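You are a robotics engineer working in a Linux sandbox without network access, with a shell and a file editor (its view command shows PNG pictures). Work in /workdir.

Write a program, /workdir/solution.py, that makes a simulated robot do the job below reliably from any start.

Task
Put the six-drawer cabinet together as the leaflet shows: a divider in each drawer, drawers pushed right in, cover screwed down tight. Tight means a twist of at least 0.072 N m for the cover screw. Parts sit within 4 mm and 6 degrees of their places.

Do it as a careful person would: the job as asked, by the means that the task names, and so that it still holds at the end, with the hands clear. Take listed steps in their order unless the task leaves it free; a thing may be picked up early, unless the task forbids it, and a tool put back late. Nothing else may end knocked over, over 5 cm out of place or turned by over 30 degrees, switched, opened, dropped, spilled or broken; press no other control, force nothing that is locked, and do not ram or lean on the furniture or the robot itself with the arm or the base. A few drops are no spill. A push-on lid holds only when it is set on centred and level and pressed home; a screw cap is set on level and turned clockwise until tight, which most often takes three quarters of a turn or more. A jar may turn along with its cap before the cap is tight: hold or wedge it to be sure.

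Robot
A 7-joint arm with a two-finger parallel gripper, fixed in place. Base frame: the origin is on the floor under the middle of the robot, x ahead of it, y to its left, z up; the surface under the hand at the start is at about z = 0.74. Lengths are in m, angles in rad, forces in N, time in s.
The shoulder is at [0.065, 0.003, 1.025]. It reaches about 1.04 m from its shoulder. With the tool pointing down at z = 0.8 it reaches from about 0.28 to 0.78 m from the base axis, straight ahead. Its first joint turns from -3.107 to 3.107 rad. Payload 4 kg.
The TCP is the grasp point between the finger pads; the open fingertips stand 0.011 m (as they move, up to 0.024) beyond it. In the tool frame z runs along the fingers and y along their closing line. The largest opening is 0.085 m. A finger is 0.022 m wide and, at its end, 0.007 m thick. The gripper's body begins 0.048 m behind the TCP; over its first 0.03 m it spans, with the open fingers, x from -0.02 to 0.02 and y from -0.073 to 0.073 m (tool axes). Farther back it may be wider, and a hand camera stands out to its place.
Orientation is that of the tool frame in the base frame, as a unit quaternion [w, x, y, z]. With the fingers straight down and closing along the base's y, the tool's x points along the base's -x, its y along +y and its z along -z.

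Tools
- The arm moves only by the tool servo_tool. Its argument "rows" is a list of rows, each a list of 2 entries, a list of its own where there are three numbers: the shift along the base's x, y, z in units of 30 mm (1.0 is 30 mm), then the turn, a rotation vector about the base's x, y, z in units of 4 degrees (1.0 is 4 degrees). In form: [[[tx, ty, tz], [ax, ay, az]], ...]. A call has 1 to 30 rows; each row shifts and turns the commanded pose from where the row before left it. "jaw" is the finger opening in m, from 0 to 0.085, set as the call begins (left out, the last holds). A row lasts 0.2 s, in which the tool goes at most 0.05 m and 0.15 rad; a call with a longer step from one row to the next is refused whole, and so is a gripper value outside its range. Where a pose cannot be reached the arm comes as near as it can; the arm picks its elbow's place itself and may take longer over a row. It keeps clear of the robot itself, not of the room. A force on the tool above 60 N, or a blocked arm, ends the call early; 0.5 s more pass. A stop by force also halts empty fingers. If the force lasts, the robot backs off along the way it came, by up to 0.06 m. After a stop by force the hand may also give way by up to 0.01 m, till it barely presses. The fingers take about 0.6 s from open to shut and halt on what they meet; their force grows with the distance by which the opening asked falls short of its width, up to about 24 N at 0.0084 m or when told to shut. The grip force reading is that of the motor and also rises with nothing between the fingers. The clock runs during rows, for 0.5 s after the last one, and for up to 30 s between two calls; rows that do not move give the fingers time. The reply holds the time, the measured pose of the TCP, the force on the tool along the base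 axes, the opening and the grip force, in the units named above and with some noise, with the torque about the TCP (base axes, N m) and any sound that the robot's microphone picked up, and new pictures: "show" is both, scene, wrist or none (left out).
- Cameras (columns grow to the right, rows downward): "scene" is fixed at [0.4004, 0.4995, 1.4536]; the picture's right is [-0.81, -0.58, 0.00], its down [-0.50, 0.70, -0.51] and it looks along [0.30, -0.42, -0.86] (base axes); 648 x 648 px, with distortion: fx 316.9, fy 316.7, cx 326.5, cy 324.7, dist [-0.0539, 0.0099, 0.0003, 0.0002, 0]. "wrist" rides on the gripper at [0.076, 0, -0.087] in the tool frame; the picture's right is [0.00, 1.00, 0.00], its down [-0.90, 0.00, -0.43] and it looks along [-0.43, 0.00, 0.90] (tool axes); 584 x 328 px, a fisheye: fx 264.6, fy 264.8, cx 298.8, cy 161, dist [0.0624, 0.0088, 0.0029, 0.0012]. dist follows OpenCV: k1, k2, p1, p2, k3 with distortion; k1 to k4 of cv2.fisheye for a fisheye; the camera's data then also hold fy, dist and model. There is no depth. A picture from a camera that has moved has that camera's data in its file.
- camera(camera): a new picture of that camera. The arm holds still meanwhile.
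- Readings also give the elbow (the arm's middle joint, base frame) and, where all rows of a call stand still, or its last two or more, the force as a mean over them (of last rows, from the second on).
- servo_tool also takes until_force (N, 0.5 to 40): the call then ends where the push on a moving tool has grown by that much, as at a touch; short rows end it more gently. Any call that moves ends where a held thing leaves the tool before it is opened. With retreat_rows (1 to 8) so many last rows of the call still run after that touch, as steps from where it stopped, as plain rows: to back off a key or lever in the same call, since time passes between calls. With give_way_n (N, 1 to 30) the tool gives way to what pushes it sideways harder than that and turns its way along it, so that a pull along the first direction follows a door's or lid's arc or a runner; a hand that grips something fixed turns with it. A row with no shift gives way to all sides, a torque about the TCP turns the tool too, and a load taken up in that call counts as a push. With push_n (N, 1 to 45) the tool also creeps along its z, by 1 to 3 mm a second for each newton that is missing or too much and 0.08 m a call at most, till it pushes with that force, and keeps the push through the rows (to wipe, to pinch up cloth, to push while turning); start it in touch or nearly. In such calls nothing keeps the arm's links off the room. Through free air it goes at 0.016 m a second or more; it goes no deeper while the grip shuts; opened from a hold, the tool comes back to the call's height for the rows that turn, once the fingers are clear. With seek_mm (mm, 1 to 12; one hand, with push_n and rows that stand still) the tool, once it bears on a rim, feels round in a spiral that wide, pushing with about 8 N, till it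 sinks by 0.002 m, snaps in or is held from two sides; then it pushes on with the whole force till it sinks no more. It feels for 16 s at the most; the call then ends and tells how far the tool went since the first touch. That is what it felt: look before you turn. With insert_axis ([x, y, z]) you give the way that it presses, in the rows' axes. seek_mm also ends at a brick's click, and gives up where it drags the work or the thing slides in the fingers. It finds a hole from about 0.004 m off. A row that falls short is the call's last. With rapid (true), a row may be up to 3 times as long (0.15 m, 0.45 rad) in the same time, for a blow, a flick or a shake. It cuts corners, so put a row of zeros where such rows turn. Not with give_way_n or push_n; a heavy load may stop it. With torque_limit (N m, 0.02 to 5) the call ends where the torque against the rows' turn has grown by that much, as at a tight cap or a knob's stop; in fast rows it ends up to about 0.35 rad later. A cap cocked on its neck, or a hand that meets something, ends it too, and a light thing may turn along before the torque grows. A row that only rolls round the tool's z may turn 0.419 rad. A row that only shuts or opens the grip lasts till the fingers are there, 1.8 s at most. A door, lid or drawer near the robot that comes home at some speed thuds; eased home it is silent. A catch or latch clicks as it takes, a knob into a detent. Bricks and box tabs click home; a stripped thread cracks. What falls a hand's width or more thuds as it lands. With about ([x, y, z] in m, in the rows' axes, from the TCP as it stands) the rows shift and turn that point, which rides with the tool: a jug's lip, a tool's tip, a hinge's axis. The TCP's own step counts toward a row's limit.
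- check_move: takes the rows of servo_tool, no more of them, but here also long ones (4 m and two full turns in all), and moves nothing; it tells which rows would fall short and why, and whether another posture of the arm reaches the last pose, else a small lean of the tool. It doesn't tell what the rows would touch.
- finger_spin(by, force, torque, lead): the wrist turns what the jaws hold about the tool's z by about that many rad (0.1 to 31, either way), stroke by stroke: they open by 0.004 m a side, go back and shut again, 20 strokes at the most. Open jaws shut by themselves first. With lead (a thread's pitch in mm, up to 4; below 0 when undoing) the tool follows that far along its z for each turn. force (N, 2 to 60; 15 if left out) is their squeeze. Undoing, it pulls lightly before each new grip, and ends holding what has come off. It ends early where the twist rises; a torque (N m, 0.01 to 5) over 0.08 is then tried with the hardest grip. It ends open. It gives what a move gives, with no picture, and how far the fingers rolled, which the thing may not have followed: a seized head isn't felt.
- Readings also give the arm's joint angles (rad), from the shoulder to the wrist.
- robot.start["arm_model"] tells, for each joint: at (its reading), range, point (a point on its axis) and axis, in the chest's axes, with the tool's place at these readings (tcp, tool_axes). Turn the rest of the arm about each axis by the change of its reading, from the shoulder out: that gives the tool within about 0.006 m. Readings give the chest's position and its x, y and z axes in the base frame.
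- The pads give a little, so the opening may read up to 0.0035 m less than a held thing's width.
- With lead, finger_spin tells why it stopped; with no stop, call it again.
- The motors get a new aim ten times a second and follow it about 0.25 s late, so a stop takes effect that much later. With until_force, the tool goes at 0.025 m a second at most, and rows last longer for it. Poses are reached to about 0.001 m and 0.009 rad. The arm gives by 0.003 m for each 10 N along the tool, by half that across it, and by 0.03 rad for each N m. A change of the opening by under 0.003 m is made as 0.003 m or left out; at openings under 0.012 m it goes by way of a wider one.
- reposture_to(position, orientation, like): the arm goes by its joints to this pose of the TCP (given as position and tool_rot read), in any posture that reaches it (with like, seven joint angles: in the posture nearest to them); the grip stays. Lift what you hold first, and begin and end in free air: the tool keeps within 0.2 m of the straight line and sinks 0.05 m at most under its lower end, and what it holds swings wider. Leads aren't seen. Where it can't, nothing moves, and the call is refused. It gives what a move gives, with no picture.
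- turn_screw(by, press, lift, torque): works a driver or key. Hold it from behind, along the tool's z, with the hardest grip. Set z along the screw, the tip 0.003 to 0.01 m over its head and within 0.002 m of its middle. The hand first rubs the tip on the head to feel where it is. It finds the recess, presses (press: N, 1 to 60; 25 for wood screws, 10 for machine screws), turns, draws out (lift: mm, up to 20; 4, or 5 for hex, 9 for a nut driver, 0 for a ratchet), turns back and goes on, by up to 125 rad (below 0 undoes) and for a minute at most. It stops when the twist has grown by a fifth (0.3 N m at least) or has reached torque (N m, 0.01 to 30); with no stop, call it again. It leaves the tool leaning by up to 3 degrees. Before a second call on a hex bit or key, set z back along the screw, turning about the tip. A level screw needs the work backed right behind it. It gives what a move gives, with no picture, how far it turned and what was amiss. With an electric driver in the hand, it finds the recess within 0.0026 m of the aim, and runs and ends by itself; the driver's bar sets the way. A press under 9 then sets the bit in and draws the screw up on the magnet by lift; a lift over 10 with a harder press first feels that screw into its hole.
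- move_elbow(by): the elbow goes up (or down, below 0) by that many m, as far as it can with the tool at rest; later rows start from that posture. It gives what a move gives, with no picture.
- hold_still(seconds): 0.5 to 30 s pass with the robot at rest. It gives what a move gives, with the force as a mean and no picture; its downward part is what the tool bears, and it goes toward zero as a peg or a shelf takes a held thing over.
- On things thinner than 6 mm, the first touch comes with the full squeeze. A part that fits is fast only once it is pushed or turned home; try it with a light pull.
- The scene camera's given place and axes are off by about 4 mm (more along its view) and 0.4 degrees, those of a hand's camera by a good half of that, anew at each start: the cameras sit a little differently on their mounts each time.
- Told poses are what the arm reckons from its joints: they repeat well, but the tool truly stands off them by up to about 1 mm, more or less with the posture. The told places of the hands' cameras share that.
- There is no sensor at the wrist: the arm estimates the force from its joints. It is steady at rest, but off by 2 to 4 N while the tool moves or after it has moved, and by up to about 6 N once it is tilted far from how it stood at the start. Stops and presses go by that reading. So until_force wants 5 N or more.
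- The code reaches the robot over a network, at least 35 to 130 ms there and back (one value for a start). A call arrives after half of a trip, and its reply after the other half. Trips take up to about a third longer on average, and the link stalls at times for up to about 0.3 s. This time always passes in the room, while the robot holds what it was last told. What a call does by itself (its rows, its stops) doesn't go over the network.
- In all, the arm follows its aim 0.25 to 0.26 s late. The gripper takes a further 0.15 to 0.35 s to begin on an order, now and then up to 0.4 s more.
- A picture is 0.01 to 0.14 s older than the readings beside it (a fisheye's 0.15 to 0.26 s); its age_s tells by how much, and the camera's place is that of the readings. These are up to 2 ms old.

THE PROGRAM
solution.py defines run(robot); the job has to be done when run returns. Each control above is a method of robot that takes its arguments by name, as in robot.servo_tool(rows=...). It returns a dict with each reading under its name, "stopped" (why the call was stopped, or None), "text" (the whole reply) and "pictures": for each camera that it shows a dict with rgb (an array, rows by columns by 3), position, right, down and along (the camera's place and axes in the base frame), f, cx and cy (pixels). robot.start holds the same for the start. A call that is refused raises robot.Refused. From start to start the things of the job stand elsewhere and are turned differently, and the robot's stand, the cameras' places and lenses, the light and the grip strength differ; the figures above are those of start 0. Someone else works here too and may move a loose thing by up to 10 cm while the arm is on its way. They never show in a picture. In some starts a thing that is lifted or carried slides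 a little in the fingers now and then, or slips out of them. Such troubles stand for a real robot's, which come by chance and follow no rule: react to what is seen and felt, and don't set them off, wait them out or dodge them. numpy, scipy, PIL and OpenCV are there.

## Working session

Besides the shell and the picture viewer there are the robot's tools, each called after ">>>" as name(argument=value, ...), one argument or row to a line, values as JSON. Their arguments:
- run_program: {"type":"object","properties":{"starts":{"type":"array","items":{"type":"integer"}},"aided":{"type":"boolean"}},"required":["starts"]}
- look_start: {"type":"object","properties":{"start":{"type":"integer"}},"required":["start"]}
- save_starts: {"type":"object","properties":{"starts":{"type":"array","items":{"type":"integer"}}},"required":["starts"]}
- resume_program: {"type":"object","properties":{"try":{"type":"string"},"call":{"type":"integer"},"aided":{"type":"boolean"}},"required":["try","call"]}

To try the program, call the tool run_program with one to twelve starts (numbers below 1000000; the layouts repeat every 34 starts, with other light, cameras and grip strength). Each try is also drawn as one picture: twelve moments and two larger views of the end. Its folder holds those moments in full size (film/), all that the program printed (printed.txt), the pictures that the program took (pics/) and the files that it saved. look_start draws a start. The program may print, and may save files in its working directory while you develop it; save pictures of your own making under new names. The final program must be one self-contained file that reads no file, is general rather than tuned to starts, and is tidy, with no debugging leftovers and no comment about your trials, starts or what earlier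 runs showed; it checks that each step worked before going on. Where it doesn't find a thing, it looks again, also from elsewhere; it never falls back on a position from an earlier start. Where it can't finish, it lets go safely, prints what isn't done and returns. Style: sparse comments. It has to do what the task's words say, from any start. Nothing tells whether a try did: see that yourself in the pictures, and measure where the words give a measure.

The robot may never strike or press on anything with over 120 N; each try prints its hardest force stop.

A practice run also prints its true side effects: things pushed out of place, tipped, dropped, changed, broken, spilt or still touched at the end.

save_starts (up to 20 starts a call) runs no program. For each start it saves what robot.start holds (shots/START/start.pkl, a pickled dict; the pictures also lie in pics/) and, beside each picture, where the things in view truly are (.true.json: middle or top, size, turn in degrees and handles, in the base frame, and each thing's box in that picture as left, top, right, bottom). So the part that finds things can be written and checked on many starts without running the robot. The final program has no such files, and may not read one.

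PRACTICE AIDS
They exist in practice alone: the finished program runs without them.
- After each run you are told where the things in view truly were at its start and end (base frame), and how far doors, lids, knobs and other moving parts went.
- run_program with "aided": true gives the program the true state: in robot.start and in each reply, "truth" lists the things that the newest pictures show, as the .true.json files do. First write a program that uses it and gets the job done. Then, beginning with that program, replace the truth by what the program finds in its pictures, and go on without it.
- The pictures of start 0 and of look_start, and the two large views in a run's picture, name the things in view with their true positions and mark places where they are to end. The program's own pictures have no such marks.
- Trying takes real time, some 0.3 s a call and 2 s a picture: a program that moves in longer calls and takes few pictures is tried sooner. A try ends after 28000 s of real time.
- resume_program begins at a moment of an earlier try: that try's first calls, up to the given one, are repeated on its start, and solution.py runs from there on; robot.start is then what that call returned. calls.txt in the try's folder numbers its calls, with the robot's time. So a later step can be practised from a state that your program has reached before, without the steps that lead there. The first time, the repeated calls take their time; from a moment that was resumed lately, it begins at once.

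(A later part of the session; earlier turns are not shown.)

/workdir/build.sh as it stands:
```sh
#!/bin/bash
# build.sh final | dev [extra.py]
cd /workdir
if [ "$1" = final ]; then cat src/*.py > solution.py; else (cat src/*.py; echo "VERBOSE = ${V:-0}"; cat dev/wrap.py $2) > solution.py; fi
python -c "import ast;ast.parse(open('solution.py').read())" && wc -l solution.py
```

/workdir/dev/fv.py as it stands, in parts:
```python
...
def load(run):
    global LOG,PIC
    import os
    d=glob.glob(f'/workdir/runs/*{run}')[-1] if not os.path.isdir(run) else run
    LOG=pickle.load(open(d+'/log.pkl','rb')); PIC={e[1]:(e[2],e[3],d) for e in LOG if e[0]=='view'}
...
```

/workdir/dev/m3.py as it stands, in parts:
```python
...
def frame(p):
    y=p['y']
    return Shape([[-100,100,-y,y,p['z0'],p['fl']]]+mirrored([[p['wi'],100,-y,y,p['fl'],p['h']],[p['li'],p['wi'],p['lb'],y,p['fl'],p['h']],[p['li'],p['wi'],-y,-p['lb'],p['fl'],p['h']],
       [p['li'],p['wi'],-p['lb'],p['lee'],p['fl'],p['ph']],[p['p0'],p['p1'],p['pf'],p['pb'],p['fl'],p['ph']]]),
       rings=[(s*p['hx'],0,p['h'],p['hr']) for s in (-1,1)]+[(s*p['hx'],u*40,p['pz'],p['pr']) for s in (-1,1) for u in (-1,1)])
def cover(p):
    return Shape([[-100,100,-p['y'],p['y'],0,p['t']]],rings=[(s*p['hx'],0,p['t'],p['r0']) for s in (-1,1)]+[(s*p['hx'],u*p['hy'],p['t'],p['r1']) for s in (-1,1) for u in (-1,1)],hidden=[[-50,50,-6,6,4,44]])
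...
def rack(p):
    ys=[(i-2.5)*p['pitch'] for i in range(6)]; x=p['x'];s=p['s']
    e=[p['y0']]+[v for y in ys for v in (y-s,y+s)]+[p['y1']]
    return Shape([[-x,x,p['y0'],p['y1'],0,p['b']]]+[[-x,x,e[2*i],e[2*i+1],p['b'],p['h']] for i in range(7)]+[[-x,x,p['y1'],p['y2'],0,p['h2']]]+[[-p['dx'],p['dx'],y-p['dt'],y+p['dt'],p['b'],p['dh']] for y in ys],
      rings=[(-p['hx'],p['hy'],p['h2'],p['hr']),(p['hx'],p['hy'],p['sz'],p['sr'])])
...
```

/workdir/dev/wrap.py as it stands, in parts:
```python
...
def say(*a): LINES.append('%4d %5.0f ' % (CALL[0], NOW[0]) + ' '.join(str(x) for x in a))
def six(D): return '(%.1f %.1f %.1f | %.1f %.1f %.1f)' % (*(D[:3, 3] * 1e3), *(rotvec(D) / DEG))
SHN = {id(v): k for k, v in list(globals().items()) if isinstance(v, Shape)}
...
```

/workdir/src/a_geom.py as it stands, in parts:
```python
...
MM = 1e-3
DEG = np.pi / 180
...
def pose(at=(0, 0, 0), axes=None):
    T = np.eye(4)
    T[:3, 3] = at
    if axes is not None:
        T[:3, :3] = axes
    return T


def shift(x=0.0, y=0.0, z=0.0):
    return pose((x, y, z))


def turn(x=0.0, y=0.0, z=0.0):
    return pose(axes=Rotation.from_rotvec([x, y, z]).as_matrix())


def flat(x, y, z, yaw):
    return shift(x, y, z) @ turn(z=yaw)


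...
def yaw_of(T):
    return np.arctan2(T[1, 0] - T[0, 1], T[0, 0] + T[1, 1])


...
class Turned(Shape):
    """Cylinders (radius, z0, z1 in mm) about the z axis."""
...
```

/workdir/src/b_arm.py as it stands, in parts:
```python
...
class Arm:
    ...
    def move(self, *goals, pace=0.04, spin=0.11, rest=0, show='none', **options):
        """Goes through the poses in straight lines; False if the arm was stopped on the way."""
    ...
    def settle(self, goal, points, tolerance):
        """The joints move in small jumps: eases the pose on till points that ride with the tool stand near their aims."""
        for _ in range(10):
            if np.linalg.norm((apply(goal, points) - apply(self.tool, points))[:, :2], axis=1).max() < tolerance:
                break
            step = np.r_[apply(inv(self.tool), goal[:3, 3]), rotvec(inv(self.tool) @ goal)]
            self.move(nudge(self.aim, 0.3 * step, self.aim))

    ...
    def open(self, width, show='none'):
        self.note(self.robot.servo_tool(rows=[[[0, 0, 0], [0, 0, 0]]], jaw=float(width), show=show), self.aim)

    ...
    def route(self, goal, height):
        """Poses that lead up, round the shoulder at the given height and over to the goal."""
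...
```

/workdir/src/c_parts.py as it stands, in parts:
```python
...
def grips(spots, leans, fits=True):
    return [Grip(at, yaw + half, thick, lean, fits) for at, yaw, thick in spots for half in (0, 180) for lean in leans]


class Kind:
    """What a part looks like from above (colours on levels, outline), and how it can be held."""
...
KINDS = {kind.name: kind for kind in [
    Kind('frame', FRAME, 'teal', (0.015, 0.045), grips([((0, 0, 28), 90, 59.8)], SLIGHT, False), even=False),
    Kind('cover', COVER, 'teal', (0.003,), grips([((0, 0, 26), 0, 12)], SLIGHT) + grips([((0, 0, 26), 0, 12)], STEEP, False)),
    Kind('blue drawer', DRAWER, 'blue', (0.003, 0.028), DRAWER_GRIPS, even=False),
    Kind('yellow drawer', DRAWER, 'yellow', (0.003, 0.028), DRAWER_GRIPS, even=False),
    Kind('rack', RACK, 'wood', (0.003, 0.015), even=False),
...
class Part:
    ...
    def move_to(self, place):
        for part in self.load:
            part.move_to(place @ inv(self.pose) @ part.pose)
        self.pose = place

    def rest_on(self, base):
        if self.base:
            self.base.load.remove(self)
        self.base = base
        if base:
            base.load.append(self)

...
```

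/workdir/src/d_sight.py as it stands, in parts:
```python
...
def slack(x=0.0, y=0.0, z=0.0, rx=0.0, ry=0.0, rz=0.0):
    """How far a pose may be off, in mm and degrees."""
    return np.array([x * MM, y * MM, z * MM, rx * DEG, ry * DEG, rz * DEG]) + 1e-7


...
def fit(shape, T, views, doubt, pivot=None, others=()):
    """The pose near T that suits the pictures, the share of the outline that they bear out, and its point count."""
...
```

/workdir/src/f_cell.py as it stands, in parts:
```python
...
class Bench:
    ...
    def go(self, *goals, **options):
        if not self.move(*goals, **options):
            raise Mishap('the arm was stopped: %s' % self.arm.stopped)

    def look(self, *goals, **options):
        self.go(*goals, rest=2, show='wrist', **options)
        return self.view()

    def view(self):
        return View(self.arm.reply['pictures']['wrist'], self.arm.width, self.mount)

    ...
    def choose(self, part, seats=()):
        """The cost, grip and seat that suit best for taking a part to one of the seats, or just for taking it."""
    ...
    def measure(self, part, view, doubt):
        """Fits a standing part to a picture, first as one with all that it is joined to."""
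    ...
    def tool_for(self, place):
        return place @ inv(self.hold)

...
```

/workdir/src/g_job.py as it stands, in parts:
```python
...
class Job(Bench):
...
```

```bash
cd /workdir && cat src/f_cell.py src/g_job.py
```

```text
# ---------------------------------------------------------------- looking, taking and putting

class Mishap(Exception):
    """A step did not go as meant."""


class Slid(Mishap):
    """A plate has shifted in the fingers; seen edge-on, it cannot be told how."""


class Bench:
    """The arm with its camera, and what is known of the things on the table."""

    def __init__(self, robot):
        self.robot, self.arm = robot, Arm(robot)
        self.mount, self.height, self.tone, self.plan, self.clutter = MOUNT, 0.74, None, None, None
        self.offsets = itertools.cycle((0, 9, -9))
        self.frame, rack, stand = Part('frame'), Part('rack'), Part('stand')
        self.kit = [self.frame, Part('cover')] + [Part(colour + ' drawer') for colour in ('blue', 'yellow') for _ in BAYS]
        self.kit += [rack, stand, Part('shelf'), Part('back panel', shift(z=0.005), stand)]
        self.kit += [Part('divider', shift(0, y * MM, 0.005), rack) for y in SLOTS]
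        self.parts, self.worked = [], np.zeros((0, 1, 2), np.int32)
        self.held, self.hold, self.grip, self.origin = None, None, None, None

    def named(self, name):
        return [part for part in self.parts if part.name == name]

    def near(self, part):
        return [other for other in self.parts if other is not part and np.linalg.norm(other.centre - part.centre) < 0.3]

    def move(self, *goals, **options):
        arrived = self.arm.move(*goals, **options)
        if self.held:
            self.held.move_to(self.arm.tool @ self.hold)
        return arrived

    def go(self, *goals, **options):
        if not self.move(*goals, **options):
            raise Mishap('the arm was stopped: %s' % self.arm.stopped)

    def look(self, *goals, **options):
        self.go(*goals, rest=2, show='wrist', **options)
        return self.view()

    def view(self):
        return View(self.arm.reply['pictures']['wrist'], self.arm.width, self.mount)

    def route(self, goal):
        return self.arm.route(goal, self.height + 0.22)

    def camera_at(self, at, yaw, pitch):
        R = turn(z=yaw) @ turn(y=pitch * DEG) @ DOWN
        return self.arm.within_reach(pose(at - R[:3, :3] @ MOUNT[:3, 3]) @ R)

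    def eye_on(self, point, distance, swing=0, pitch=20):
        """The tool's pose that points the camera at a point; swing turns it from the easiest side."""
        yaw = np.pi + self.arm.kin.polar(point)[1] + swing * DEG
        along = (turn(z=yaw) @ turn(y=(pitch - 8) * DEG) @ DOWN @ MOUNT)[:3, 2]
        return self.camera_at(point - distance * along, yaw, pitch)

    def scan(self):
        """Pictures of the whole table from high up, each time from other places."""
        views, offset = [], next(self.offsets)
        for bearing, radius, pitch in [(-35, 0.54, 30), (-10, 0.58, 35), (15, 0.58, 35), (38, 0.6, 37), (60, 0.54, 28),
                                       (65, 0.38, 16), (35, 0.48, 22), (20, 0.36, 15), (0, 0.48, 22), (-25, 0.38, 16)]:
            bearing = (bearing + offset) * DEG
            at = np.r_[self.arm.kin.shoulder[:2] + radius * np.array([np.cos(bearing), np.sin(bearing)]), self.height + 0.4]
            goal = self.camera_at(at, np.pi + bearing, pitch)
            if not views:
                self.straighten(goal)
            views.append(self.look(goal, jaw=0.085))
        if self.tone is None:
            self.tone = table_tone(views)
        self.plan = Plan(views, self.height, self.tone)

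    def straighten(self, goal):
        """Goes to a high pose and brings the elbow up there."""
        if self.arm.tool[2, 3] < self.height + 0.28:
            self.go(*self.route(goal))
        if np.abs(self.arm.joints - self.arm.kin.joints(self.arm.tool))[[0, 2]].max() > 0.5:
            self.arm.reposture(goal)

    def spot(self, shape, T, doubt):
        """Fits a standing shape to the pictures of the plan that show most of it; gives its pose and a score."""
        corners = apply(T, shape.corners)
        views = sorted(self.plan.views, key=lambda view: (-view.shows(corners, self.parts).sum(), gap(view.camera, T)[0]))
        T, share, _ = fit(shape, T, views[:4], doubt, others=self.parts)
        return T, share * min(1, 0.3 + self.plan.bare_round(shape, T))

    def find(self, part):
        """Looks in the plan for a part, with what it bears: first where it was, then wherever its colours show."""
        kind, shape = part.kind, part.whole()
        size, middle = kind.foot[:2, 1] - kind.foot[:2, 0], kind.foot[:2].mean(1)
        T, score = self.spot(shape, part.pose, slack(5, 5, 0, rz=3)) if part.pose[2, 3] else (None, 0)
        if score < 0.42:
            for place in self.plan.oblongs({rider.kind.colour for rider in part.family()}, kind.levels, size, 6):
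                if any(other.shape.covers(apply(inv(other.pose), place[None, :3, 3]))[0] for other in self.parts):
                    continue
                for along, half in itertools.product((0, -0.022, 0.022), [np.eye(4)] + [ABOUT] * (kind.shape is RACK)):
                    if score < 0.52 or half is ABOUT and not along:
                        guess = place @ half @ shift(*np.eye(2)[size.argmax()] * along - middle)
                        T, score = max((T, score), self.spot(shape, guess, slack(14, 14, 0, rz=8)), key=lambda r: r[1])
                if score > 0.52:
                    break
            if score > 0.3 and not kind.even and kind.shape is not RACK and facing(shape, T, self.plan.views, self.parts) < 0:
                T = T @ ABOUT
        if score > 0.33:
            part.move_to(T)
            self.parts += part.family()
        return score

    def survey(self):
        """Locates all parts anew, and calibrates the camera on them whenever the frame has a new place."""
        self.scan()
        before, self.parts = self.frame.pose, []
        standing = [part for part in self.kit if not part.base and part.kind.levels]
        for part in standing:
            self.find(part)
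        if self.frame in self.parts and gap(before, self.frame.pose)[0] > 0.01:
            close = [self.look(*self.route(self.eye_on(self.frame.centre, 0.27, swing, pitch)))
                     for swing, pitch in ((-110, 10), (-40, 25), (40, 25), (110, 10))]
            self.mount, self.height = calibrate(self.plan.views + close, self.parts, self.mount, self.height)
            for part in self.parts:
                if part.shape in (FRAME, DRAWER) and not part.base:
                    if facing(part.whole(), part.pose, close + self.plan.views * (part is not self.frame), self.near(part)) < 0:
                        part.move_to(part.pose @ ABOUT)
            self.plan = Plan(self.plan.views, self.height, self.tone)
            for part in standing:
                if part not in self.parts:
                    self.find(part)
        self.clutter = self.plan.clutter(self.parts)
        for part in self.parts:
            corners = (apply(part.pose, part.shape.corners)[:, :2] - GRID[0, 0]) / CELL
            self.worked = cv2.convexHull(np.concatenate([self.worked, np.int32(corners[:, None, ::-1])]))

    def clash(self, T, width, part):
        """How much the hand at this pose would run into known parts or into space not seen to be free."""
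        points = apply(T, hand_points(width))
        hits = points[:, 2] < self.height + MM
        for other in self.parts:
            hits |= other.shape.holds(apply(inv(other.pose), points), 0 if other is part else 3 * MM)
        unknown = self.clutter.query(points, distance_upper_bound=0.012)[0] < 1
        return 3 * hits.any() + 0.2 * hits.sum() + 0.7 * unknown.any() + 0.05 * unknown.sum()

    def strain(self, *tools):
        return max(self.arm.kin.strain(shift(z=rise) @ T) for T in tools for rise in (0, 0.06))

    def choose(self, part, seats=()):
        """The cost, grip and seat that suit best for taking a part to one of the seats, or just for taking it."""
        options = []
        for grip, seat in itertools.product(part.kind.grips, seats or [part.pose]):
            if grip.fits or not seats:
                start, end = part.pose @ grip.pose, seat @ grip.pose
                strain = self.strain(start, end)
                if strain <= 1:
                    # From over a side wall the camera would not see into the cabinet.
                    blind = bool(seats) and abs(apply(inv(self.frame.pose) @ end, MOUNT[:3, 3])[0]) > 0.1
                    options.append((strain + abs(grip.lean) / 25 + 0.5 * blind + 0.05 * abs(self.arm.kin.joints(start)[6]), grip, seat))
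        options.sort(key=lambda option: option[0])
        options = [(cost + self.clash(part.pose @ grip.pose, grip.opening, part), grip, seat) for cost, grip, seat in options[:40]]
        return min(options, key=lambda option: option[0], default=(np.inf, None, None))

    def measure(self, part, view, doubt):
        """Fits a standing part to a picture, first as one with all that it is joined to."""
        root = part.root()
        others = [other for other in self.near(root) if other.root() is not root]
        T, share, count = fit(root.whole(), root.pose, [view], doubt, others=others)
        if share < 0.35 or count < 12:
            raise Mishap('the %s is not where it was' % root.name)
        root.move_to(T)
        if root.load:
            self.refine(part, view, slack(1, 1, 0, rz=0.7))

    def refine(self, part, view, doubt):
        T, share, count = fit(part.shape, part.pose, [view], doubt, others=self.near(part))
        if share > 0.4 and count > 25:
            part.move_to(T)
        return share

    def measure_held(self, view, ends=True):
        part, pivot = self.held, view.tool @ shift(z=fingertip(self.grip.width) - 0.008)
        if part.kind.plate:
            T, share, _ = fit(part.shape, view.tool @ self.hold, [view], slack(0, 1, 0, 0.3, 0, 0.8), pivot, self.near(part))
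        else:
            T, share, _ = fit_held(part.shape, view.tool @ self.hold, view, pivot, self.near(part))
        if share < 0.3:
            raise Mishap('the %s is not in the hand' % part.name)
        if part.kind.plate and ends and abs(plate_end(part, T, view, self.tone)) > 2 * MM:
            raise Slid('the %s has slid in the fingers' % part.name)
        self.hold = inv(view.tool) @ T
        part.move_to(T)

    def take(self, part, grip):
        aside = shift(y=0.03 * part.kind.plate)
        view = self.look(*self.route(self.arm.within_reach(shift(z=0.055) @ part.pose @ grip.pose @ aside)), jaw=grip.opening)
        self.measure(part.base or part, view, slack(5, 5, 0.5, rz=3))
        if part.base and self.refine(part, view, slack(8, 1.2, 0, rz=1.5)) < 0.4:
            raise Mishap('the %s is not in its holder' % part.name)
        if not part.kind.even and facing(part.shape, part.pose, [view], self.near(part)) < -0.1:
            part.move_to(part.pose @ ABOUT)
            raise Slid('the %s faces the other way' % part.name)
        goal = part.pose @ grip.pose
        self.go(shift(z=0.04) @ goal, shift(z=0.03) @ goal)
        self.go(goal, pace=0.005, rest=1, until_force=8)
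        self.arm.open(0, 'wrist')
        view = self.view()
        self.held, self.hold, self.grip = part, inv(view.tool) @ part.pose, grip
        self.hold[1, 3] = inv(grip.pose)[1, 3]
        self.origin = part.base, inv(part.base.pose) @ part.pose if part.base else part.pose
        part.rest_on(None)
        self.measure_held(view, False)
        self.go(shift(z=0.035) @ self.arm.aim, pace=0.008)

    def put_back(self):
        """Returns the held part to where it was taken from; a plate settles level in its holder."""
        part, (holder, seat) = self.held, self.origin
        if not holder:
            return self.set_down(seat)
        self.measure(holder, self.look(*self.route(self.tool_for(holder.pose @ shift(z=0.06) @ seat))), slack(5, 5, 0.5, rz=3))
        self.measure(holder, self.look(self.tool_for(holder.pose @ shift(z=0.032) @ seat)), slack(2, 2, 0.5, rz=1))
        self.move(self.tool_for(holder.pose @ shift(z=-0.002) @ seat), pace=0.003, until_force=10)
        self.release(holder)
        part.move_to(holder.pose @ seat)
        self.go(shift(z=0.055) @ self.arm.aim, pace=0.015)

    def release(self, base):
        self.arm.open(self.grip.opening - 0.003)
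        self.held.rest_on(base)
        self.held = None

    def tool_for(self, place):
        return place @ inv(self.hold)

    def height_over(self, place):
        """How high the held part's highest lower corner stands over a place."""
        return apply(inv(place) @ self.held.pose, self.held.shape.corners[::2])[:, 2].max()

    def insert(self, base, seat, depth):
        """Lowers the held part to a seat (a pose on the base) that it enters from so high up."""
        def over(rise, x=0.0, y=0.0):
            return self.tool_for(base.pose @ shift(x, y, rise) @ seat)

        part = self.held
        clear = max(depth + 0.035, self.height + 0.104 - (base.pose @ seat)[2, 3])
        for attempt, (x, y) in enumerate(np.array([(0, 0), (0, 0), (1, 0), (-1, 0), (0, 0.7), (0, -0.7)]) * MM):
            if part.shape is COVER:
                # The cover hides the frame unless it is turned across it.
                across = min((over(clear) @ turn(z=side * np.pi / 2) for side in (-1, 1)), key=lambda T: abs(self.arm.kin.joints(T)[6]))
                view = self.look(*([] if attempt else self.route(across)), across)
            else:
                view = self.look(*([] if attempt else self.route(over(clear))), over(clear))
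            self.measure_held(view)
            self.measure(base, view, slack(5, 5, 0.5, rz=3))
            view = self.look(over(clear), over(depth + 0.005), pace=0.01, until_force=8)
            self.measure_held(view, part.shape is PANEL)
            if part.shape is not COVER:
                self.measure(base, view, slack(2, 2, 0.5, rz=1.5))
            self.go(over(depth + 0.0025, x, y))
            self.arm.settle(over(depth + 0.0025, x, y), apply(self.hold, part.shape.corners[::2]), 0.55 * MM)
            self.move(shift(z=-min(0.0085, depth + 0.004)) @ self.arm.aim, pace=0.002, until_force=6)
            self.measure_held(self.look(), part.shape is PANEL)
            if self.height_over(base.pose @ seat) < depth - 0.0025:
                self.move(over(0.0005), pace=0.004, until_force=7)
                self.measure_held(self.look(), False)
                if self.height_over(base.pose @ seat) < 0.003:
                    return
            self.go(shift(z=max(0, over(depth + 0.005)[2, 3] - self.arm.aim[2, 3])) @ self.arm.aim, pace=0.008)
        raise Mishap('the %s does not go in' % part.name)

    def free_places(self, part):
        """Poses where the part could stand on bare table, the nearest first."""
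        worked = ndimage.binary_dilation(cv2.fillConvexPoly(np.zeros(GRID.shape[:2], np.uint8), self.worked, 1), iterations=6)
        free, cells = self.plan.share(['table'], [0.003]) > 0.5, np.c_[GRID.reshape(-1, 2), np.zeros(worked.size)]
        free |= part.shape.covers(apply(inv(part.pose), cells), 0.012).reshape(free.shape)
        for other in self.parts:
            if other is not part:
                free &= ~other.shape.covers(apply(inv(other.pose), cells), 0.004).reshape(free.shape)
        free &= worked
        xy = np.stack(np.meshgrid(*[np.arange(-36, 37) * CELL] * 2, indexing='ij'), -1)
        places = []
        for swing in np.arange(-6, 7) * 15 * DEG:
            yaw = yaw_of(part.pose) + swing
            local = xy @ turn(z=yaw)[:2, :2]
            foot = ((local > part.shape.low[:2] - 0.012) & (local < part.shape.high[:2] + 0.012)).all(2)
            fits = cv2.filter2D(np.float32(~free), -1, np.float32(foot)) < 0.5
            places += [(np.linalg.norm(at - part.pose[:2, 3]) + 0.05 * abs(swing), at, yaw) for at in GRID[::2, ::2][fits[::2, ::2]]]
        return (flat(*at, self.height, yaw) for _, at, yaw in sorted(places, key=lambda place: place[0]))

    def set_down(self, place):
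        self.measure_held(self.look(*self.route(self.tool_for(shift(z=0.05) @ place))))
        self.go(self.tool_for(shift(z=0.01) @ place), pace=0.005, until_force=8)
        self.move(self.tool_for(shift(z=-0.0005) @ place), pace=0.002, until_force=6)
        part = self.held
        self.release(None)
        part.move_to(place)
        self.measure(part, self.look(self.arm.within_reach(shift(z=0.055) @ self.arm.aim), pace=0.015), slack(4, 4, 0.5, rz=3))

    def fetch(self, part, suits):
        """Moves a part to a free place that suits."""
        self.survey()
        _, grip, _ = self.choose(part)
        if grip is None:
            raise Mishap('the %s is out of reach' % part.name)
        for place in self.free_places(part):
            if self.strain(place @ grip.pose) < 0.7 and suits(place) and not self.clash(place @ grip.pose, grip.opening, part):
                self.take(part, grip)
                return self.set_down(place)
        raise Mishap('there is no room for the %s' % part.name)


# ---------------------------------------------------------------- the job

class Job(Bench):
    def persist(self, step, *args):
        """Tries a step until it works, putting things right after each mishap."""
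        trouble = None
        for _ in range(8):
            try:
                if trouble:
                    self.recover(trouble)
                return step(*args)
            except (Mishap, self.robot.Refused) as mishap:
                trouble = mishap
        raise trouble

    def recover(self, trouble):
        if self.held and self.arm.width > self.grip.width / 2:
            self.put_back()
        self.held = None
        if not isinstance(trouble, Slid):
            self.survey()

    def roomy(self, place, spare):
        """Whether the arm reaches all over the frame at this place."""
        points = apply(place, np.array([(-94, 0, 160), (94, 0, 160), (-57, -54, 145), (57, -54, 145), (-22, 52, 175), (22, 52, 175)]) * MM)
        return all(self.arm.kin.spare(tool_pose(p, 0)) > spare and self.arm.kin.polar(p)[0] > 0.24 + spare for p in points)

    def install(self, name, base, meant, depth, push=0):
        def seats():
            return [base.pose @ meant] + [base.pose @ meant @ ABOUT] * KINDS[name].even

        loose = [part for part in self.named(name) if not part.fitted]
        if not loose or base not in self.parts:
            raise Mishap('no %s is to be seen' % (base.name if loose else name))
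        if not self.frame.load and not self.roomy(self.frame.pose, 0.012):
            self.fetch(self.frame, lambda place: self.roomy(place, 0.025))
        cost, grip, place, part = min(((*self.choose(part, seats()), part) for part in loose),
                                      key=lambda option: (option[0], self.arm.kin.polar(option[3].centre)[0]))
        if cost > 3:
            self.fetch(part, lambda place: min(self.strain(place @ grip.pose) for grip in part.kind.grips if grip.fits and not grip.lean) < 0.1)
            cost, grip, place = self.choose(part, seats())
        seat = inv(base.pose) @ place
        self.take(part, grip)
        self.insert(base, seat, depth)
        if push:
            self.move(self.tool_for(base.pose @ shift(y=push, z=0.0005) @ seat), pace=0.002, rest=1, until_force=6)
        self.release(base)
        part.fitted = True
        part.pose = base.pose @ shift(y=push) @ meant
        view = self.look(shift(z=0.05) @ self.arm.aim, pace=0.015)
        self.measure(base, view, slack(2, 2, 0.5, rz=1.5))
        self.refine(part, view, slack(1.5, 3, 0, rz=1.5))
        return part

    def row(self, name, base, y, floor):
        drawers = [self.persist(self.install, name, base, shift(x, y - 0.0042, floor), 0.034, 0.0042) for x in BAYS]
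        for drawer in drawers:
            self.persist(self.install, 'divider', drawer, shift(z=0.0033), 0.0287)

    def assemble(self):
        self.survey()
        self.persist(self.install, 'back panel', self.frame, shift(0, 0.0515, 0.0156), 0.0724)
        self.row('blue drawer', self.frame, -0.0003, 0.0156)
        shelf = self.persist(self.install, 'shelf', self.frame, shift(0, -0.0025, 0.0498), 0.0382)
        self.row('yellow drawer', shelf, -0.0003 - (inv(self.frame.pose) @ shelf.pose)[1, 3], 0.0035)
        self.persist(self.install, 'cover', self.frame, shift(z=0.088), 0.004)


def run(robot):
    Job(robot).assemble()
```

```bash
cd /workdir && cat dev/wrap.py dev/fv.py dev/lib.py dev/m6.py dev/q6.py dev/s.sh
```

```text
# ---- dev logging
import pickle, traceback, time
LOG = []; LINES = []; CALL = [0]; TRUTH = [None]; NOW = [0]
def say(*a): LINES.append('%4d %5.0f ' % (CALL[0], NOW[0]) + ' '.join(str(x) for x in a))
def six(D): return '(%.1f %.1f %.1f | %.1f %.1f %.1f)' % (*(D[:3, 3] * 1e3), *(rotvec(D) / DEG))
SHN = {id(v): k for k, v in list(globals().items()) if isinstance(v, Shape)}
class Spy:
    def __init__(s, r): s.r = r; s.start = r.start; s.Refused = r.Refused
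    def __getattr__(s, n):
        f = getattr(s.r, n)
        def g(**k):
            try: rep = f(**k)
            except s.Refused as e: say('REFUSED', n, str(e)[:200]); raise
            CALL[0] += 1; NOW[0] = rep.get('time', NOW[0])
            if rep.get('truth'): TRUTH[0] = rep['truth']; LOG.append(('truth', CALL[0], rep['truth']))
            for p in (rep.get('pictures') or {}).values(): p['call'] = CALL[0]
            extra = [l for l in rep.get('text', '').split('\n') if not l.startswith(('time', 'position', 'tool_rot', 'force:', 'torque:', 'width', 'grasp_force', 'joint angles', 'elbow', 'chest', 'truth', 'pictures', 'picture', 'mean force', 'joints allow')) and l.strip()]
            if rep.get('stopped') or extra: say('  !', n, (rep.get('stopped') or '')[:110], '|'.join(extra)[:330])
            LOG.append(('call', CALL[0], n, k, {a: b for a, b in rep.items() if a not in ('pictures', 'truth', 'text')}))
            return rep
        return g
_View = View.__init__
def _vi(s, picture, *a, **k):
    _View(s, picture, *a, **k); s.call = picture.get('call', 0)
    LOG.append(('view', s.call, {a: b for a, b in picture.items() if a != 'rgb'}, s.width))
View.__init__ = _vi
_fit = fit; QUIET = [0]
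def nm(sh): return SHN.get(id(sh)) or (sh.boxes, sh.points, sh.tangents)
def lab(sh): return SHN.get(id(sh), 'whole%d' % len(sh.boxes))
def fit(shape, T, views, doubt, pivot=None, others=(), **k):
    r = _fit(shape, T, views, doubt, pivot, others, **k); P = T if pivot is None else pivot
    if not QUIET[0]:
        say('   fit', len(LOG), lab(shape), six(inv(P) @ r[0] @ inv(T) @ P), '%.2f/%d' % r[1:3])
        LOG.append(('fit', CALL[0], nm(shape), T, [(v.call, v.camera) for v in views], doubt, pivot, [(SHN.get(id(o.shape)), o.pose) for o in others], r))
    return r
def quiet(f):
    def g(*a, **k):
        QUIET[0] += 1
        try: return f(*a, **k)
        finally: QUIET[0] -= 1
    return g
_fh = quiet(fit_held)
def fit_held(shape, T, view, pivot, others):
    r = _fh(shape, T, view, pivot, others); P = pivot
    say('   HELD', len(LOG), SHN.get(id(shape)), six(inv(P) @ r[0] @ inv(T) @ P), '%.2f/%d' % r[1:3])
    LOG.append(('fit', CALL[0], SHN.get(id(shape)), T, [(view.call, view.camera)], None, pivot, [(SHN.get(id(o.shape)), o.pose) for o in others], r))
    return r
_pe = plate_end
def plate_end(*a):
    r = _pe(*a); say('   end %.1f' % (r * 1e3)); return r
_cal = quiet(calibrate)
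def calibrate(*a):
    r = _cal(*a); say('calibrate', six(inv(MOUNT) @ r[0]), round(r[1], 4)); return r
_facing = facing
def facing(shape, *a):
    r = _facing(shape, *a)
    if not QUIET[0]: say('   facing', SHN.get(id(shape)), round(r, 2))
    return r
_find = quiet(Bench.find)
def _c(s, part, *a):
    r = _find(s, part, *a); T = part.pose; FOUND.append('%s %.2f(%.0f,%.0f,%.0f)' % (part.name[:5], r, T[0, 3] * 1e3, T[1, 3] * 1e3, yaw_of(T) / DEG)); return r
Bench.find = _c; FOUND = []
_sv = Bench.survey
def _s(s, *a):
    try: return _sv(s, *a)
    finally: say('found', ' '.join(FOUND)); FOUND.clear()
Bench.survey = _s
_move = Arm.move
def _m(s, *g, **k):
    r = _move(s, *g, **k)
    if g and VERBOSE: say('   mv', 'err', six(inv(pose(g[-1][:3, 3])) @ s.tool @ inv(pose(axes=g[-1][:3, :3]))), 'z%.1f' % (s.tool[2, 3] * 1e3 - 740), 'F', s.force.round(1).tolist(), 'w%.1f' % (s.width * 1e3), 'q%.1f %.1f' % (s.joints[2], s.joints[6]))
    return r
Arm.move = _m
_settle = Arm.settle
def _st(s, goal, points, tol):
    global VERBOSE
    c, v, VERBOSE = CALL[0], VERBOSE, 0; e = lambda: np.linalg.norm((apply(goal, points) - apply(s.tool, points))[:, :2], axis=1).max() * 1e3
    a = e(); r = _settle(s, goal, points, tol); VERBOSE = v; say('   settle %.2f -> %.2f in %d' % (a, e(), CALL[0] - c)); return r
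Arm.settle = _st
def trace(cls, n):
    f = getattr(cls, n)
    def g(s, *a, **k):
        say(n, *[x.name if isinstance(x, Part) else x if isinstance(x, str) else 'lean%d w%.0f' % (x.lean, x.width * 1e3) if isinstance(x, Grip) else '' for x in a])
        try: r = f(s, *a, **k)
        except Mishap as e: say('  MISHAP in', n, e); raise
        if n == 'install' and isinstance(r, Part): say('  => ', r.name, six(inv(s.frame.pose) @ r.pose))
        return r
    setattr(cls, n, g)
for n in ('scan', 'take', 'insert', 'release', 'install', 'fetch', 'put_back', 'relocate', 'recover', 'set_down', 'screw_in', 'tighten', 'shift_frame', 'mend'):
    if hasattr(Job, n): trace(Job, n)
_run = run
def run(robot):
    t = time.process_time()
    try: (MAIN if 'MAIN' in globals() else _run)(Spy(robot))
    except Exception: say(traceback.format_exc()[-700:]); print(LINES[-1][-110:])
    say('cpu', round(time.process_time() - t))
    open('log.txt', 'w').write('\n'.join(LINES) + '\n'); pickle.dump(LOG, open('log.pkl', 'wb'))
# fv.py run scale cols box(x0,y0,x1,y1|auto|full) idx...   overlay logged fits (cN = plain picture of call N)
exec(open('/workdir/dev/lib.py').read())
def load(run):
    global LOG,PIC
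    import os
    d=glob.glob(f'/workdir/runs/*{run}')[-1] if not os.path.isdir(run) else run
    LOG=pickle.load(open(d+'/log.pkl','rb')); PIC={e[1]:(e[2],e[3],d) for e in LOG if e[0]=='view'}
def view(call,cam=None):
    p,w,d=PIC[call]; p=dict(p); f=sorted(glob.glob(d+'/pics/*_wrist.png')); calls=sorted(PIC)
    best=[x for x in f if np.allclose(json.load(open(x[:-3]+'json'))['position'],p['position'],atol=6e-5)] if len(f)!=len(calls)+1 else [f[calls.index(call)+1]]
    p['rgb']=cv2.imread(best[0])[:,:,::-1].copy(); v=View(p,w,MOUNT); v.call=call
    if cam is not None: v.camera=cam
    return v
class O:
    def __init__(s,n,T): s.shape=globals()[n]; s.pose=T
def args(i):
    _,call,n,T,vs,doubt,pivot,oth,r=LOG[i]
    if isinstance(n,str): sh=globals()[n]
    else: sh=copy.copy(FRAME); sh.boxes,sh.points,sh.tangents=n
    return sh,T,[view(*v) for v in vs],doubt,pivot,[O(*o) for o in oth],r
def draw(v,items,box,sc,text='',others=()):
    x0,y0,x1,y1=box; im=v.image[y0:y1,x0:x1,::-1]; im=(im/np.percentile(im,99))**0.7
    im=cv2.resize(np.clip(im*255,0,255).astype(np.uint8),None,fx=sc,fy=sc,interpolation=cv2.INTER_CUBIC)
    for sh,T in items:
        e=Edges(v,sh,T,others,2); e.match(0.7); m=e.weights*np.exp(-np.linalg.norm(e.found-e.pixels,axis=1)**2)
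        for u,k in zip(e.pixels,m): cv2.circle(im,tuple(np.round(((u-[x0,y0]+0.5)*sc-0.5)*16).astype(int)),14,(0,255,0) if k>.4 else (0,0,255),-1,cv2.LINE_AA,4)
    cv2.putText(im,text,(5,18),0,0.6,(0,0,255),2); return im
def sheet(ims,cols,out='/workdir/v/a.png'):
    while len(ims)%cols: ims.append(np.zeros_like(ims[0]))
    cv2.imwrite(out,np.vstack([np.hstack(ims[i:i+cols]) for i in range(0,len(ims),cols)]))
if __name__=='__main__' and sys.argv[0].endswith('fv.py'):
    load(sys.argv[1]); sc=float(sys.argv[2]); box=(0,0,584,328) if sys.argv[4]=='full' else tuple(map(int,sys.argv[4].split(','))); ims=[]
    for a in sys.argv[5:]:
        if a[0]=='c': ims.append(draw(view(int(a[1:])),[],box,sc,a))
        else:
            A=[args(int(i)) for i in a.split('+')]; ims.append(draw(A[0][2][0],[(q[0],q[6][0]) for q in A],box,sc,a,A[0][5] if len(A)==1 else ()))
    sheet(ims,int(sys.argv[3]))
import sys,pickle,glob,json,time
for f in sorted(glob.glob('/workdir/src/*.py')): exec(compile(open(f).read(),f,'exec'))
np.set_printoptions(precision=3,suppress=True,linewidth=170)
def truth(s):
    T={}
    for c in ('scene','wrist'):
        for t in json.load(open(f'/workdir/shots/{s%34}/pics/000_{c}.true.json'))['things']: T[(t['name'],tuple(t['centre']))]=t
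    out=[]
    for t in T.values():
        n=t['name']; P=flat(t['centre'][0],t['centre'][1],.74,t['yaw']*DEG)
        k={'cabinet frame':'frame','cabinet back panel':'panel','cabinet shelf':'shelf','cabinet cover':'cover','blue plastic drawer':'blue','yellow plastic drawer':'yellow','white divider':'divider'}.get(n,n)
        if k in('blue','yellow'): P=P@shift(y=.0065)
        if k in('panel','divider'): P=P@shift(z=.005)
        out.append((k,P))
    return out
SH=dict(frame=FRAME,panel=PANEL,shelf=SHELF,cover=COVER,blue=DRAWER,yellow=DRAWER,divider=DIVIDER)
def MAIN(robot):
    J=Job(robot); J.survey()
    J.persist(J.install,'cover',J.frame,shift(z=0.088),0.004)
    V=[]
    for p,name in (((0.753,0.197,0.743),'lie'),((0.673,0.169,0.76),'stand')):
        for d,sw,pi in ((.2,0,25),(.14,-35,25),(.14,35,25),(.15,80,5)):
            v=J.look(*J.route(J.eye_on(np.array(p),d,sw,pi)),jaw=.05); LOG.append(('cam',v.call,v.camera)); say(name,v.call)
    pickle.dump(dict(mount=J.mount,height=J.height,tone=J.tone,poses=[(p.name,p.pose) for p in J.parts]),open('state.pkl','wb'))
exec(open('/workdir/dev/fv.py').read())
load('013_start0'); V=[view(e[1],e[2]) for e in LOG if e[0]=='cam']; H=.7406
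def mk(R,t,r,L): return Turned([(r,0,L),(R,L,L+t)])
def lie(p,x,y,yaw):
    R,t,r,L=p; tilt=np.arcsin((R-r)/L); return flat(x,y,H+r*MM,yaw)@turn(y=np.pi/2-tilt)
p=np.array([4.15,4,2.1,15])
best=max((fit(mk(*p),lie(p,.753-.009*np.cos(a),.197-.009*np.sin(a),a),V[:4],slack(4,4,0,rz=12),flat(.753,.197,H,0)) for a in np.arange(18)*20*DEG),key=lambda r:r[1]); T=best[0]; print(best[1:],apply(T,[0,0,.0095]),T[:3,2])
S=fit(mk(*p),flat(.673,.169,H+.005,0),V[4:],slack(3,3,4)); print(S[1:],S[0][:3,3]); S=S[0]
def sc(p): return fit(mk(*p),T,V[:4],slack(1,1,1,rz=3,rx=3,ry=3),flat(.753,.197,H,0))[1]
b=sc(p)
for st in (1,.5,.25):
    for k in (3,1,0,2):
        for d in (-st,st):
            while True:
                q=p.copy(); q[k]+=d*(.4 if k in(0,2) else 1); s=sc(q)
                if s>b+.003: b,p=s,q
                else: break
T=fit(mk(*p),T,V[:4],slack(1,1,1,rz=3,rx=3,ry=3),flat(.753,.197,H,0))[0]; S=fit(mk(*p),S,V[4:],slack(3,3,4)); print(p,b,T[:3,3],T[:3,2],S[1:],S[0][:3,3]); ims=[]
for i,v in enumerate(V):
    P=T if i<4 else S[0]; u=v.project(apply(P,[0,0,.01])).round().astype(int); ims.append(draw(v,[(mk(*p),P)],(u[0]-28,u[1]-28,u[0]+28,u[1]+28),6))
sheet(ims,4)
#!/bin/bash
# short summary of runs
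for d in "$@"; do for r in /workdir/runs/$d; do echo "== $(basename $r)"; grep -E "${G:-MISHAP|  !|REFUSED|Error|Mishap:|fetch|cpu}" $r/log.txt | grep -vE 'MISHAP in (install|fetch)' | cut -c1-${W:-130} | head -${N:-14}; done; done
```

```bash
cd /workdir && python dev/q6.py
```

```text
(np.float64(0.48369338046083665), np.float64(208.78097436460806)) [0.753 0.198 0.744] [ 0.56  -0.817  0.137]
(np.float64(0.5987459842726681), np.float64(103.96626271170635)) [0.674 0.17  0.744]
[ 4.15  4.    2.1  13.5 ] 0.5499549690489953 [0.748 0.205 0.743] [ 0.568 -0.812  0.137] (np.float64(0.57271313149897), np.float64(99.25145542248109)) [0.674 0.17  0.745]
```

View /workdir/v/a.png

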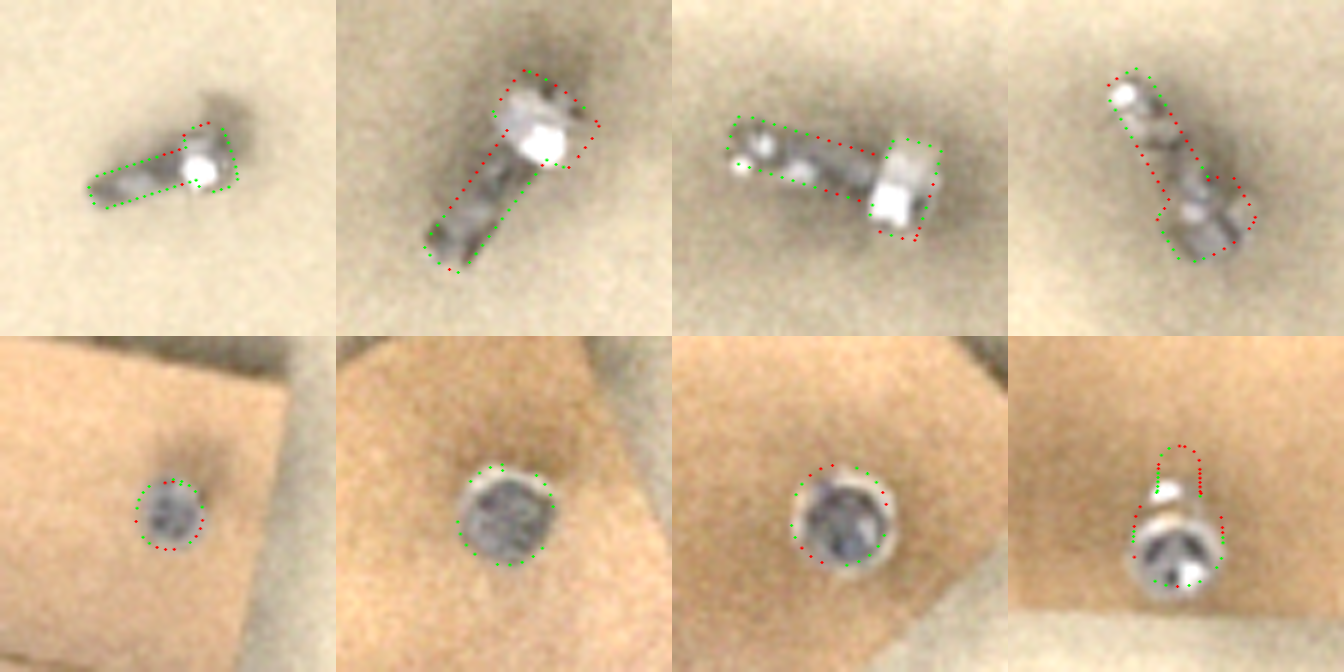

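```bash
cd /workdir && python - <<'E'
import pickle,base64
s=open('runs/013_start0/state.pkl','rb').read()
d=pickle.loads(s); import numpy as np
st=pickle.load(open('shots/0/start.pkl','rb'))
print(list(st)); print([(n,T[:3,3].round(4).tolist()) for n,T in d['poses'][:2]],d['height'])
d['start']={k:st[k] for k in ('arm_model','chest axes','chest position')}
open('dev/st13.py','w').write('import base64\nSTATE=pickle.loads(base64.b64decode(%r))\n'%base64.b64encode(pickle.dumps(d)).decode()+'''
def restored(robot):
    say('start keys',list(robot.start)[-8:])
    robot.start=dict(STATE['start'],**robot.start)
    J=Job(robot); J.mount,J.height,J.tone=STATE['mount'],STATE['height'],STATE['tone']; J.clutter=cKDTree(np.zeros((1,3)))
    P=dict(STATE['poses']); J.frame.pose=P['frame']; J.cover=J.kit[1]; J.cover.pose=P['cover']; J.cover.rest_on(J.frame); J.rack=J.kit[8]; J.rack.move_to(P['rack'])
    J.parts=[J.frame,J.cover,J.rack]; return J
''')
E
tail -5 runs/013_start0/calls.txt | cut -c1-150; sed -n 44,50p runs/013_start0/calls.txt | cut -c1-150; grep -n "=>" runs/013_start0/log.txt
cat > dev/m7.py <<'E'
SCREW=Turned([(2.1,0,13.5),(4.15,13.5,17.5)]); SHN[id(SCREW)]='SCREW'
KINDS['screw']=Kind('screw',SCREW,'grey',(),grips([((0,0,12.5),y,8.3) for y in range(0,180,30)],[0]))
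def MAIN(robot):
    J=restored(robot); A=J.arm
    S=Part('screw',flat(.674,.170,J.height+.0045,0)); J.parts.append(S)
    hole=shift(.094,0,.005)
    cost,g,seat=J.choose(S,[J.cover.pose@hole@turn(z=a*30*DEG) for a in range(12)]); say(cost,yaw_of(seat)/DEG)
    v=J.look(*J.route(shift(z=.04)@S.pose@g.pose),jaw=g.opening)
    J.measure(J.rack,v,slack(3,3,.5,rz=2))
    S.move_to(fit(SCREW,S.pose,[v],slack(3,3,0))[0]); say('in rack',six(inv(J.rack.pose)@S.pose))
    goal=S.pose@g.pose; J.go(shift(z=.015)@goal); v=J.look(goal,pace=.005,until_force=8)
    S.move_to(fit(SCREW,S.pose,[v],slack(2,2,0))[0])
    A.open(0,'wrist'); v=J.view(); say('w',A.width,A.reply['grasp_force'])
    J.held,J.grip=S,g; J.hold=inv(v.tool)@S.pose; J.hold[1,3]=0; say('hold',six(g.pose@J.hold))
    v=J.look(shift(z=.04)@A.aim,pace=.008)
    T=fit(SCREW,v.tool@J.hold,[v],slack(1.5,.7,1,1,3,0),v.tool@shift(z=.021))[0]
    v=J.look(*J.route(J.tool_for(shift(z=.03)@seat)))
    T=fit(SCREW,v.tool@J.hold,[v],slack(1.5,.7,1,1,3,0),v.tool@shift(z=.021))[0]
    rel=inv(J.cover.pose)@seat
    J.measure(J.cover,v,slack(3,3,.5,rz=2))
    v=J.look(J.tool_for(shift(z=.004)@J.cover.pose@rel),pace=.01)
    J.measure(J.cover,v,slack(2,2,.5,rz=1)); T=fit(SCREW,v.tool@J.hold,[v],slack(1.5,.7,1,1,3,0),v.tool@shift(z=.021))[0]
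    goal=J.tool_for(shift(z=.002)@J.cover.pose@rel); J.go(goal); A.settle(goal,J.hold[None,:3,3],.3*MM)
    J.move(shift(z=-.013)@A.aim,pace=.001,until_force=6); v=J.look(); say('tip',six(inv(J.cover.pose@hole)@S.pose),A.force)
    T=fit(SCREW,v.tool@J.hold,[v],slack(1.5,.7,1,1,3,0),v.tool@shift(z=.021))[0]
E
V=1 ./build.sh dev "dev/st13.py dev/m7.py"
```

```text
['stopped', 'text', 'time', 'position', 'tool_rot', 'force', 'torque', 'width', 'grasp_force', 'joint angles', 'elbow', 'chest position', 'chest axes', 'pictures', 'arm_model']
[('frame', [0.5747, 0.0016, 0.7403]), ('cover', [0.5747, 0.0016, 0.8283])] 0.7405559568428879
44 123.9 s servo_tool
45 129.5 s servo_tool
46 133.5 s servo_tool
47 139.4 s servo_tool
48 144.2 s servo_tool
44 123.9 s servo_tool
45 129.5 s servo_tool
46 133.5 s servo_tool
47 139.4 s servo_tool
48 144.2 s servo_tool
50:  40   105   =>  cover (-0.0 0.0 88.0 | 0.0 0.0 0.0)
1277 solution.py
```

>>> resume_program(
  try="013_start0",
  call=48,
)

```text
start 0: the program ran to its end; ended at 169 s after 13 calls; force stops 0; side effects: six screw is still touched; picture: runs/014_start0/film.png
truly, at the start (base frame, m): cabinet frame middle [0.574, 0.001, 0.786], turned -119.0 degrees; cabinet back panel middle [0.552, -0.225, 0.78], turned -92.0 degrees; cabinet shelf middle [0.641, -0.222, 0.758], turned -89.0 degrees; blue plastic drawer middle [0.432, 0.274, 0.756], turned -82.0 degrees; white divider middle [0.461, 0.172, 0.758], turned -86.0 degrees; blue plastic drawer middle [0.498, 0.492, 0.756], turned 124.0 degrees; white divider middle [0.494, 0.175, 0.758], turned -86.0 degrees; blue plastic drawer middle [0.632, 0.348, 0.756], turned -98.0 degrees; white divider middle [0.528, 0.177, 0.758], turned -86.0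 degrees; yellow plastic drawer middle [0.456, 0.377, 0.756], turned -81.0 degrees; white divider middle [0.562, 0.179, 0.758], turned -86.0 degrees; yellow plastic drawer middle [0.602, 0.269, 0.756], turned -88.0 degrees; white divider middle [0.596, 0.182, 0.758], turned -86.0 degrees; yellow plastic drawer middle [0.668, 0.521, 0.756], turned 130.0 degrees; white divider middle [0.63, 0.184, 0.758], turned -86.0 degrees; cabinet cover middle [0.439, -0.235, 0.762], turned -90.0 degrees
truly, at the end (base frame, m): cabinet frame middle [0.574, 0.001, 0.786], turned -119.0 degrees; cabinet back panel middle [0.552, -0.225, 0.78], turned -92.0 degrees; cabinet shelf middle [0.641, -0.222, 0.758], turned -89.0 degrees; blue plastic drawer middle [0.432, 0.274, 0.756], turned -82.0 degrees; white divider middle [0.461, 0.172, 0.758], turned -86.0 degrees; blue plastic drawer middle [0.498, 0.492, 0.756], turned 124.0 degrees; white divider middle [0.494, 0.175, 0.758], turned -86.0 degrees; blue plastic drawer middle [0.632, 0.348, 0.756], turned -98.0 degrees; white divider middle [0.528, 0.177, 0.758], turned -86.0 degrees; yellow plastic drawer middle [0.456, 0.377, 0.756], turned -81.0 degrees; white divider middle [0.562, 0.179, 0.758], turned -86.0 degrees; yellow plastic drawer middle [0.602, 0.269, 0.756], turned -88.0 degrees; white divider middle [0.596, 0.182, 0.758], turned -86.0 degrees; yellow plastic drawer middle [0.668, 0.521, 0.756], turned 130.0 degrees; white divider middle [0.63, 0.184, 0.758], turned -86.0 degrees; cabinet cover middle [0.574, 0.001, 0.848], turned 61.0 degrees
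```

```bash
cd /workdir && cut -c1-170 runs/014_start0/log.txt; python dev/fv.py 014_start0 4 3 250,140,350,240 $(grep 'fit.*SCREW' runs/014_start0/log.txt | awk '{print $4}')
```

```text
   0     0 start keys ['grasp_force', 'joint angles', 'elbow', "joints allow a turn about the tool's z of", 'chest position', 'chest axes', 'pictures', 'arm_model']
   0     0 0.01266704280238771 -58.513828681674134
   1   150    mv err (1.2 0.1 0.5 | -0.1 0.2 0.1) z82.3 F [0.8, 0.5, 1.4] w23.0 q-0.6 -0.0
   1   150    fit 2 whole15 (1.0 -0.6 0.2 | 0.0 0.0 0.1) 0.72/196
   1   150    fit 3 RACK (0.0 -0.0 0.0 | 0.0 0.0 0.0) 0.69/174
   1   150    fit 4 SCREW (-0.7 -0.3 0.0 | -0.0 -0.0 -0.0) 0.64/23
   1   150 in rack (18.3 126.9 4.3 | -0.0 0.0 85.9)
   2   151    mv err (-0.4 0.5 0.7 | -0.1 0.2 0.1) z57.5 F [-0.8, -0.1, 0.5] w23.0 q-0.6 -0.0
   3   152    mv err (-0.3 0.8 0.5 | -0.1 0.2 0.1) z42.3 F [0.3, -0.9, 1.3] w23.0 q-0.5 -0.0
   3   152    fit 8 SCREW (-0.3 -0.3 0.0 | 0.0 -0.0 -0.0) 0.63/23
   4   154 w 0.0093 23.2
   4   154 hold (-1.1 -0.6 -0.8 | 0.4 0.1 -0.1)
   5   156    mv err (-0.1 0.6 0.7 | -0.3 -0.1 0.1) z82.5 F [0.8, 0.8, -0.8] w9.3 q-0.6 -0.0
   5   156    fit 13 SCREW (0.1 -0.3 0.0 | -0.1 -0.3 0.0) 0.62/21
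   6   160    mv err (-0.0 0.4 0.7 | -0.2 -0.1 -0.2) z161.5 F [0.1, 0.6, 0.8] w9.3 q-0.4 -0.6
   6   160    fit 16 SCREW (0.1 -0.1 0.0 | -0.1 -0.3 0.0) 0.76/22
   6   160    fit 17 whole17 (0.2 0.4 0.2 | 0.0 0.0 0.0) 0.66/564
   6   160    fit 18 COVER (-0.1 -0.0 0.0 | -0.0 0.0 -0.1) 0.77/333
   7   162    mv err (0.2 0.4 0.6 | -0.2 -0.1 -0.2) z135.6 F [0.1, 0.9, 1.0] w9.3 q-0.4 -0.6
   7   162    fit 21 whole17 (0.2 -0.2 -0.1 | 0.0 0.0 0.0) 0.65/560
   7   162    fit 22 COVER (-0.1 -0.0 0.0 | 0.0 0.0 -0.1) 0.71/317
   7   162    fit 23 SCREW (0.2 -0.1 0.0 | -0.1 0.3 0.0) 0.78/22
   8   163    mv err (0.2 0.5 0.8 | -0.2 -0.1 -0.2) z133.7 F [0.5, 1.0, 1.1] w9.3 q-0.4 -0.6
  11   166    settle 0.51 -> 0.14 in 3
  12   168   ! servo_tool stopped in row 10: the force on the tool changed by as much as was asked; the commanded pose now lies on the r stopped in row 10: the force on t
  12   168    mv err (0.0 -0.0 9.0 | -0.0 0.1 0.1) z129.0 F [-0.1, 0.9, 1.2] w9.3 q-0.4 -0.6
  13   169 tip (0.1 0.1 -1.9 | -0.1 0.0 60.2) [0.  0.8 0.9]
  13   169    fit 31 SCREW (0.1 -0.2 0.0 | 0.0 -0.4 0.0) 0.82/20
  13   169 cpu 0Traceback (most recent call last):
  File "/workdir/dev/fv.py", line 36, in <module>
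    A=[args(int(i)) for i in a.split('+')]; ims.append(draw(A[0][2][0],[(q[0],q[6][0]) for q in A],box,sc,a,A[0][5] if len(A)==1 else ()))
       ~~~~^^^^^^^^
  File "/workdir/dev/fv.py", line 18, in args
    if isinstance(n,str): sh=globals()[n]
                             ~~~~~~~~~^^^
KeyError: 'SCREW'
```

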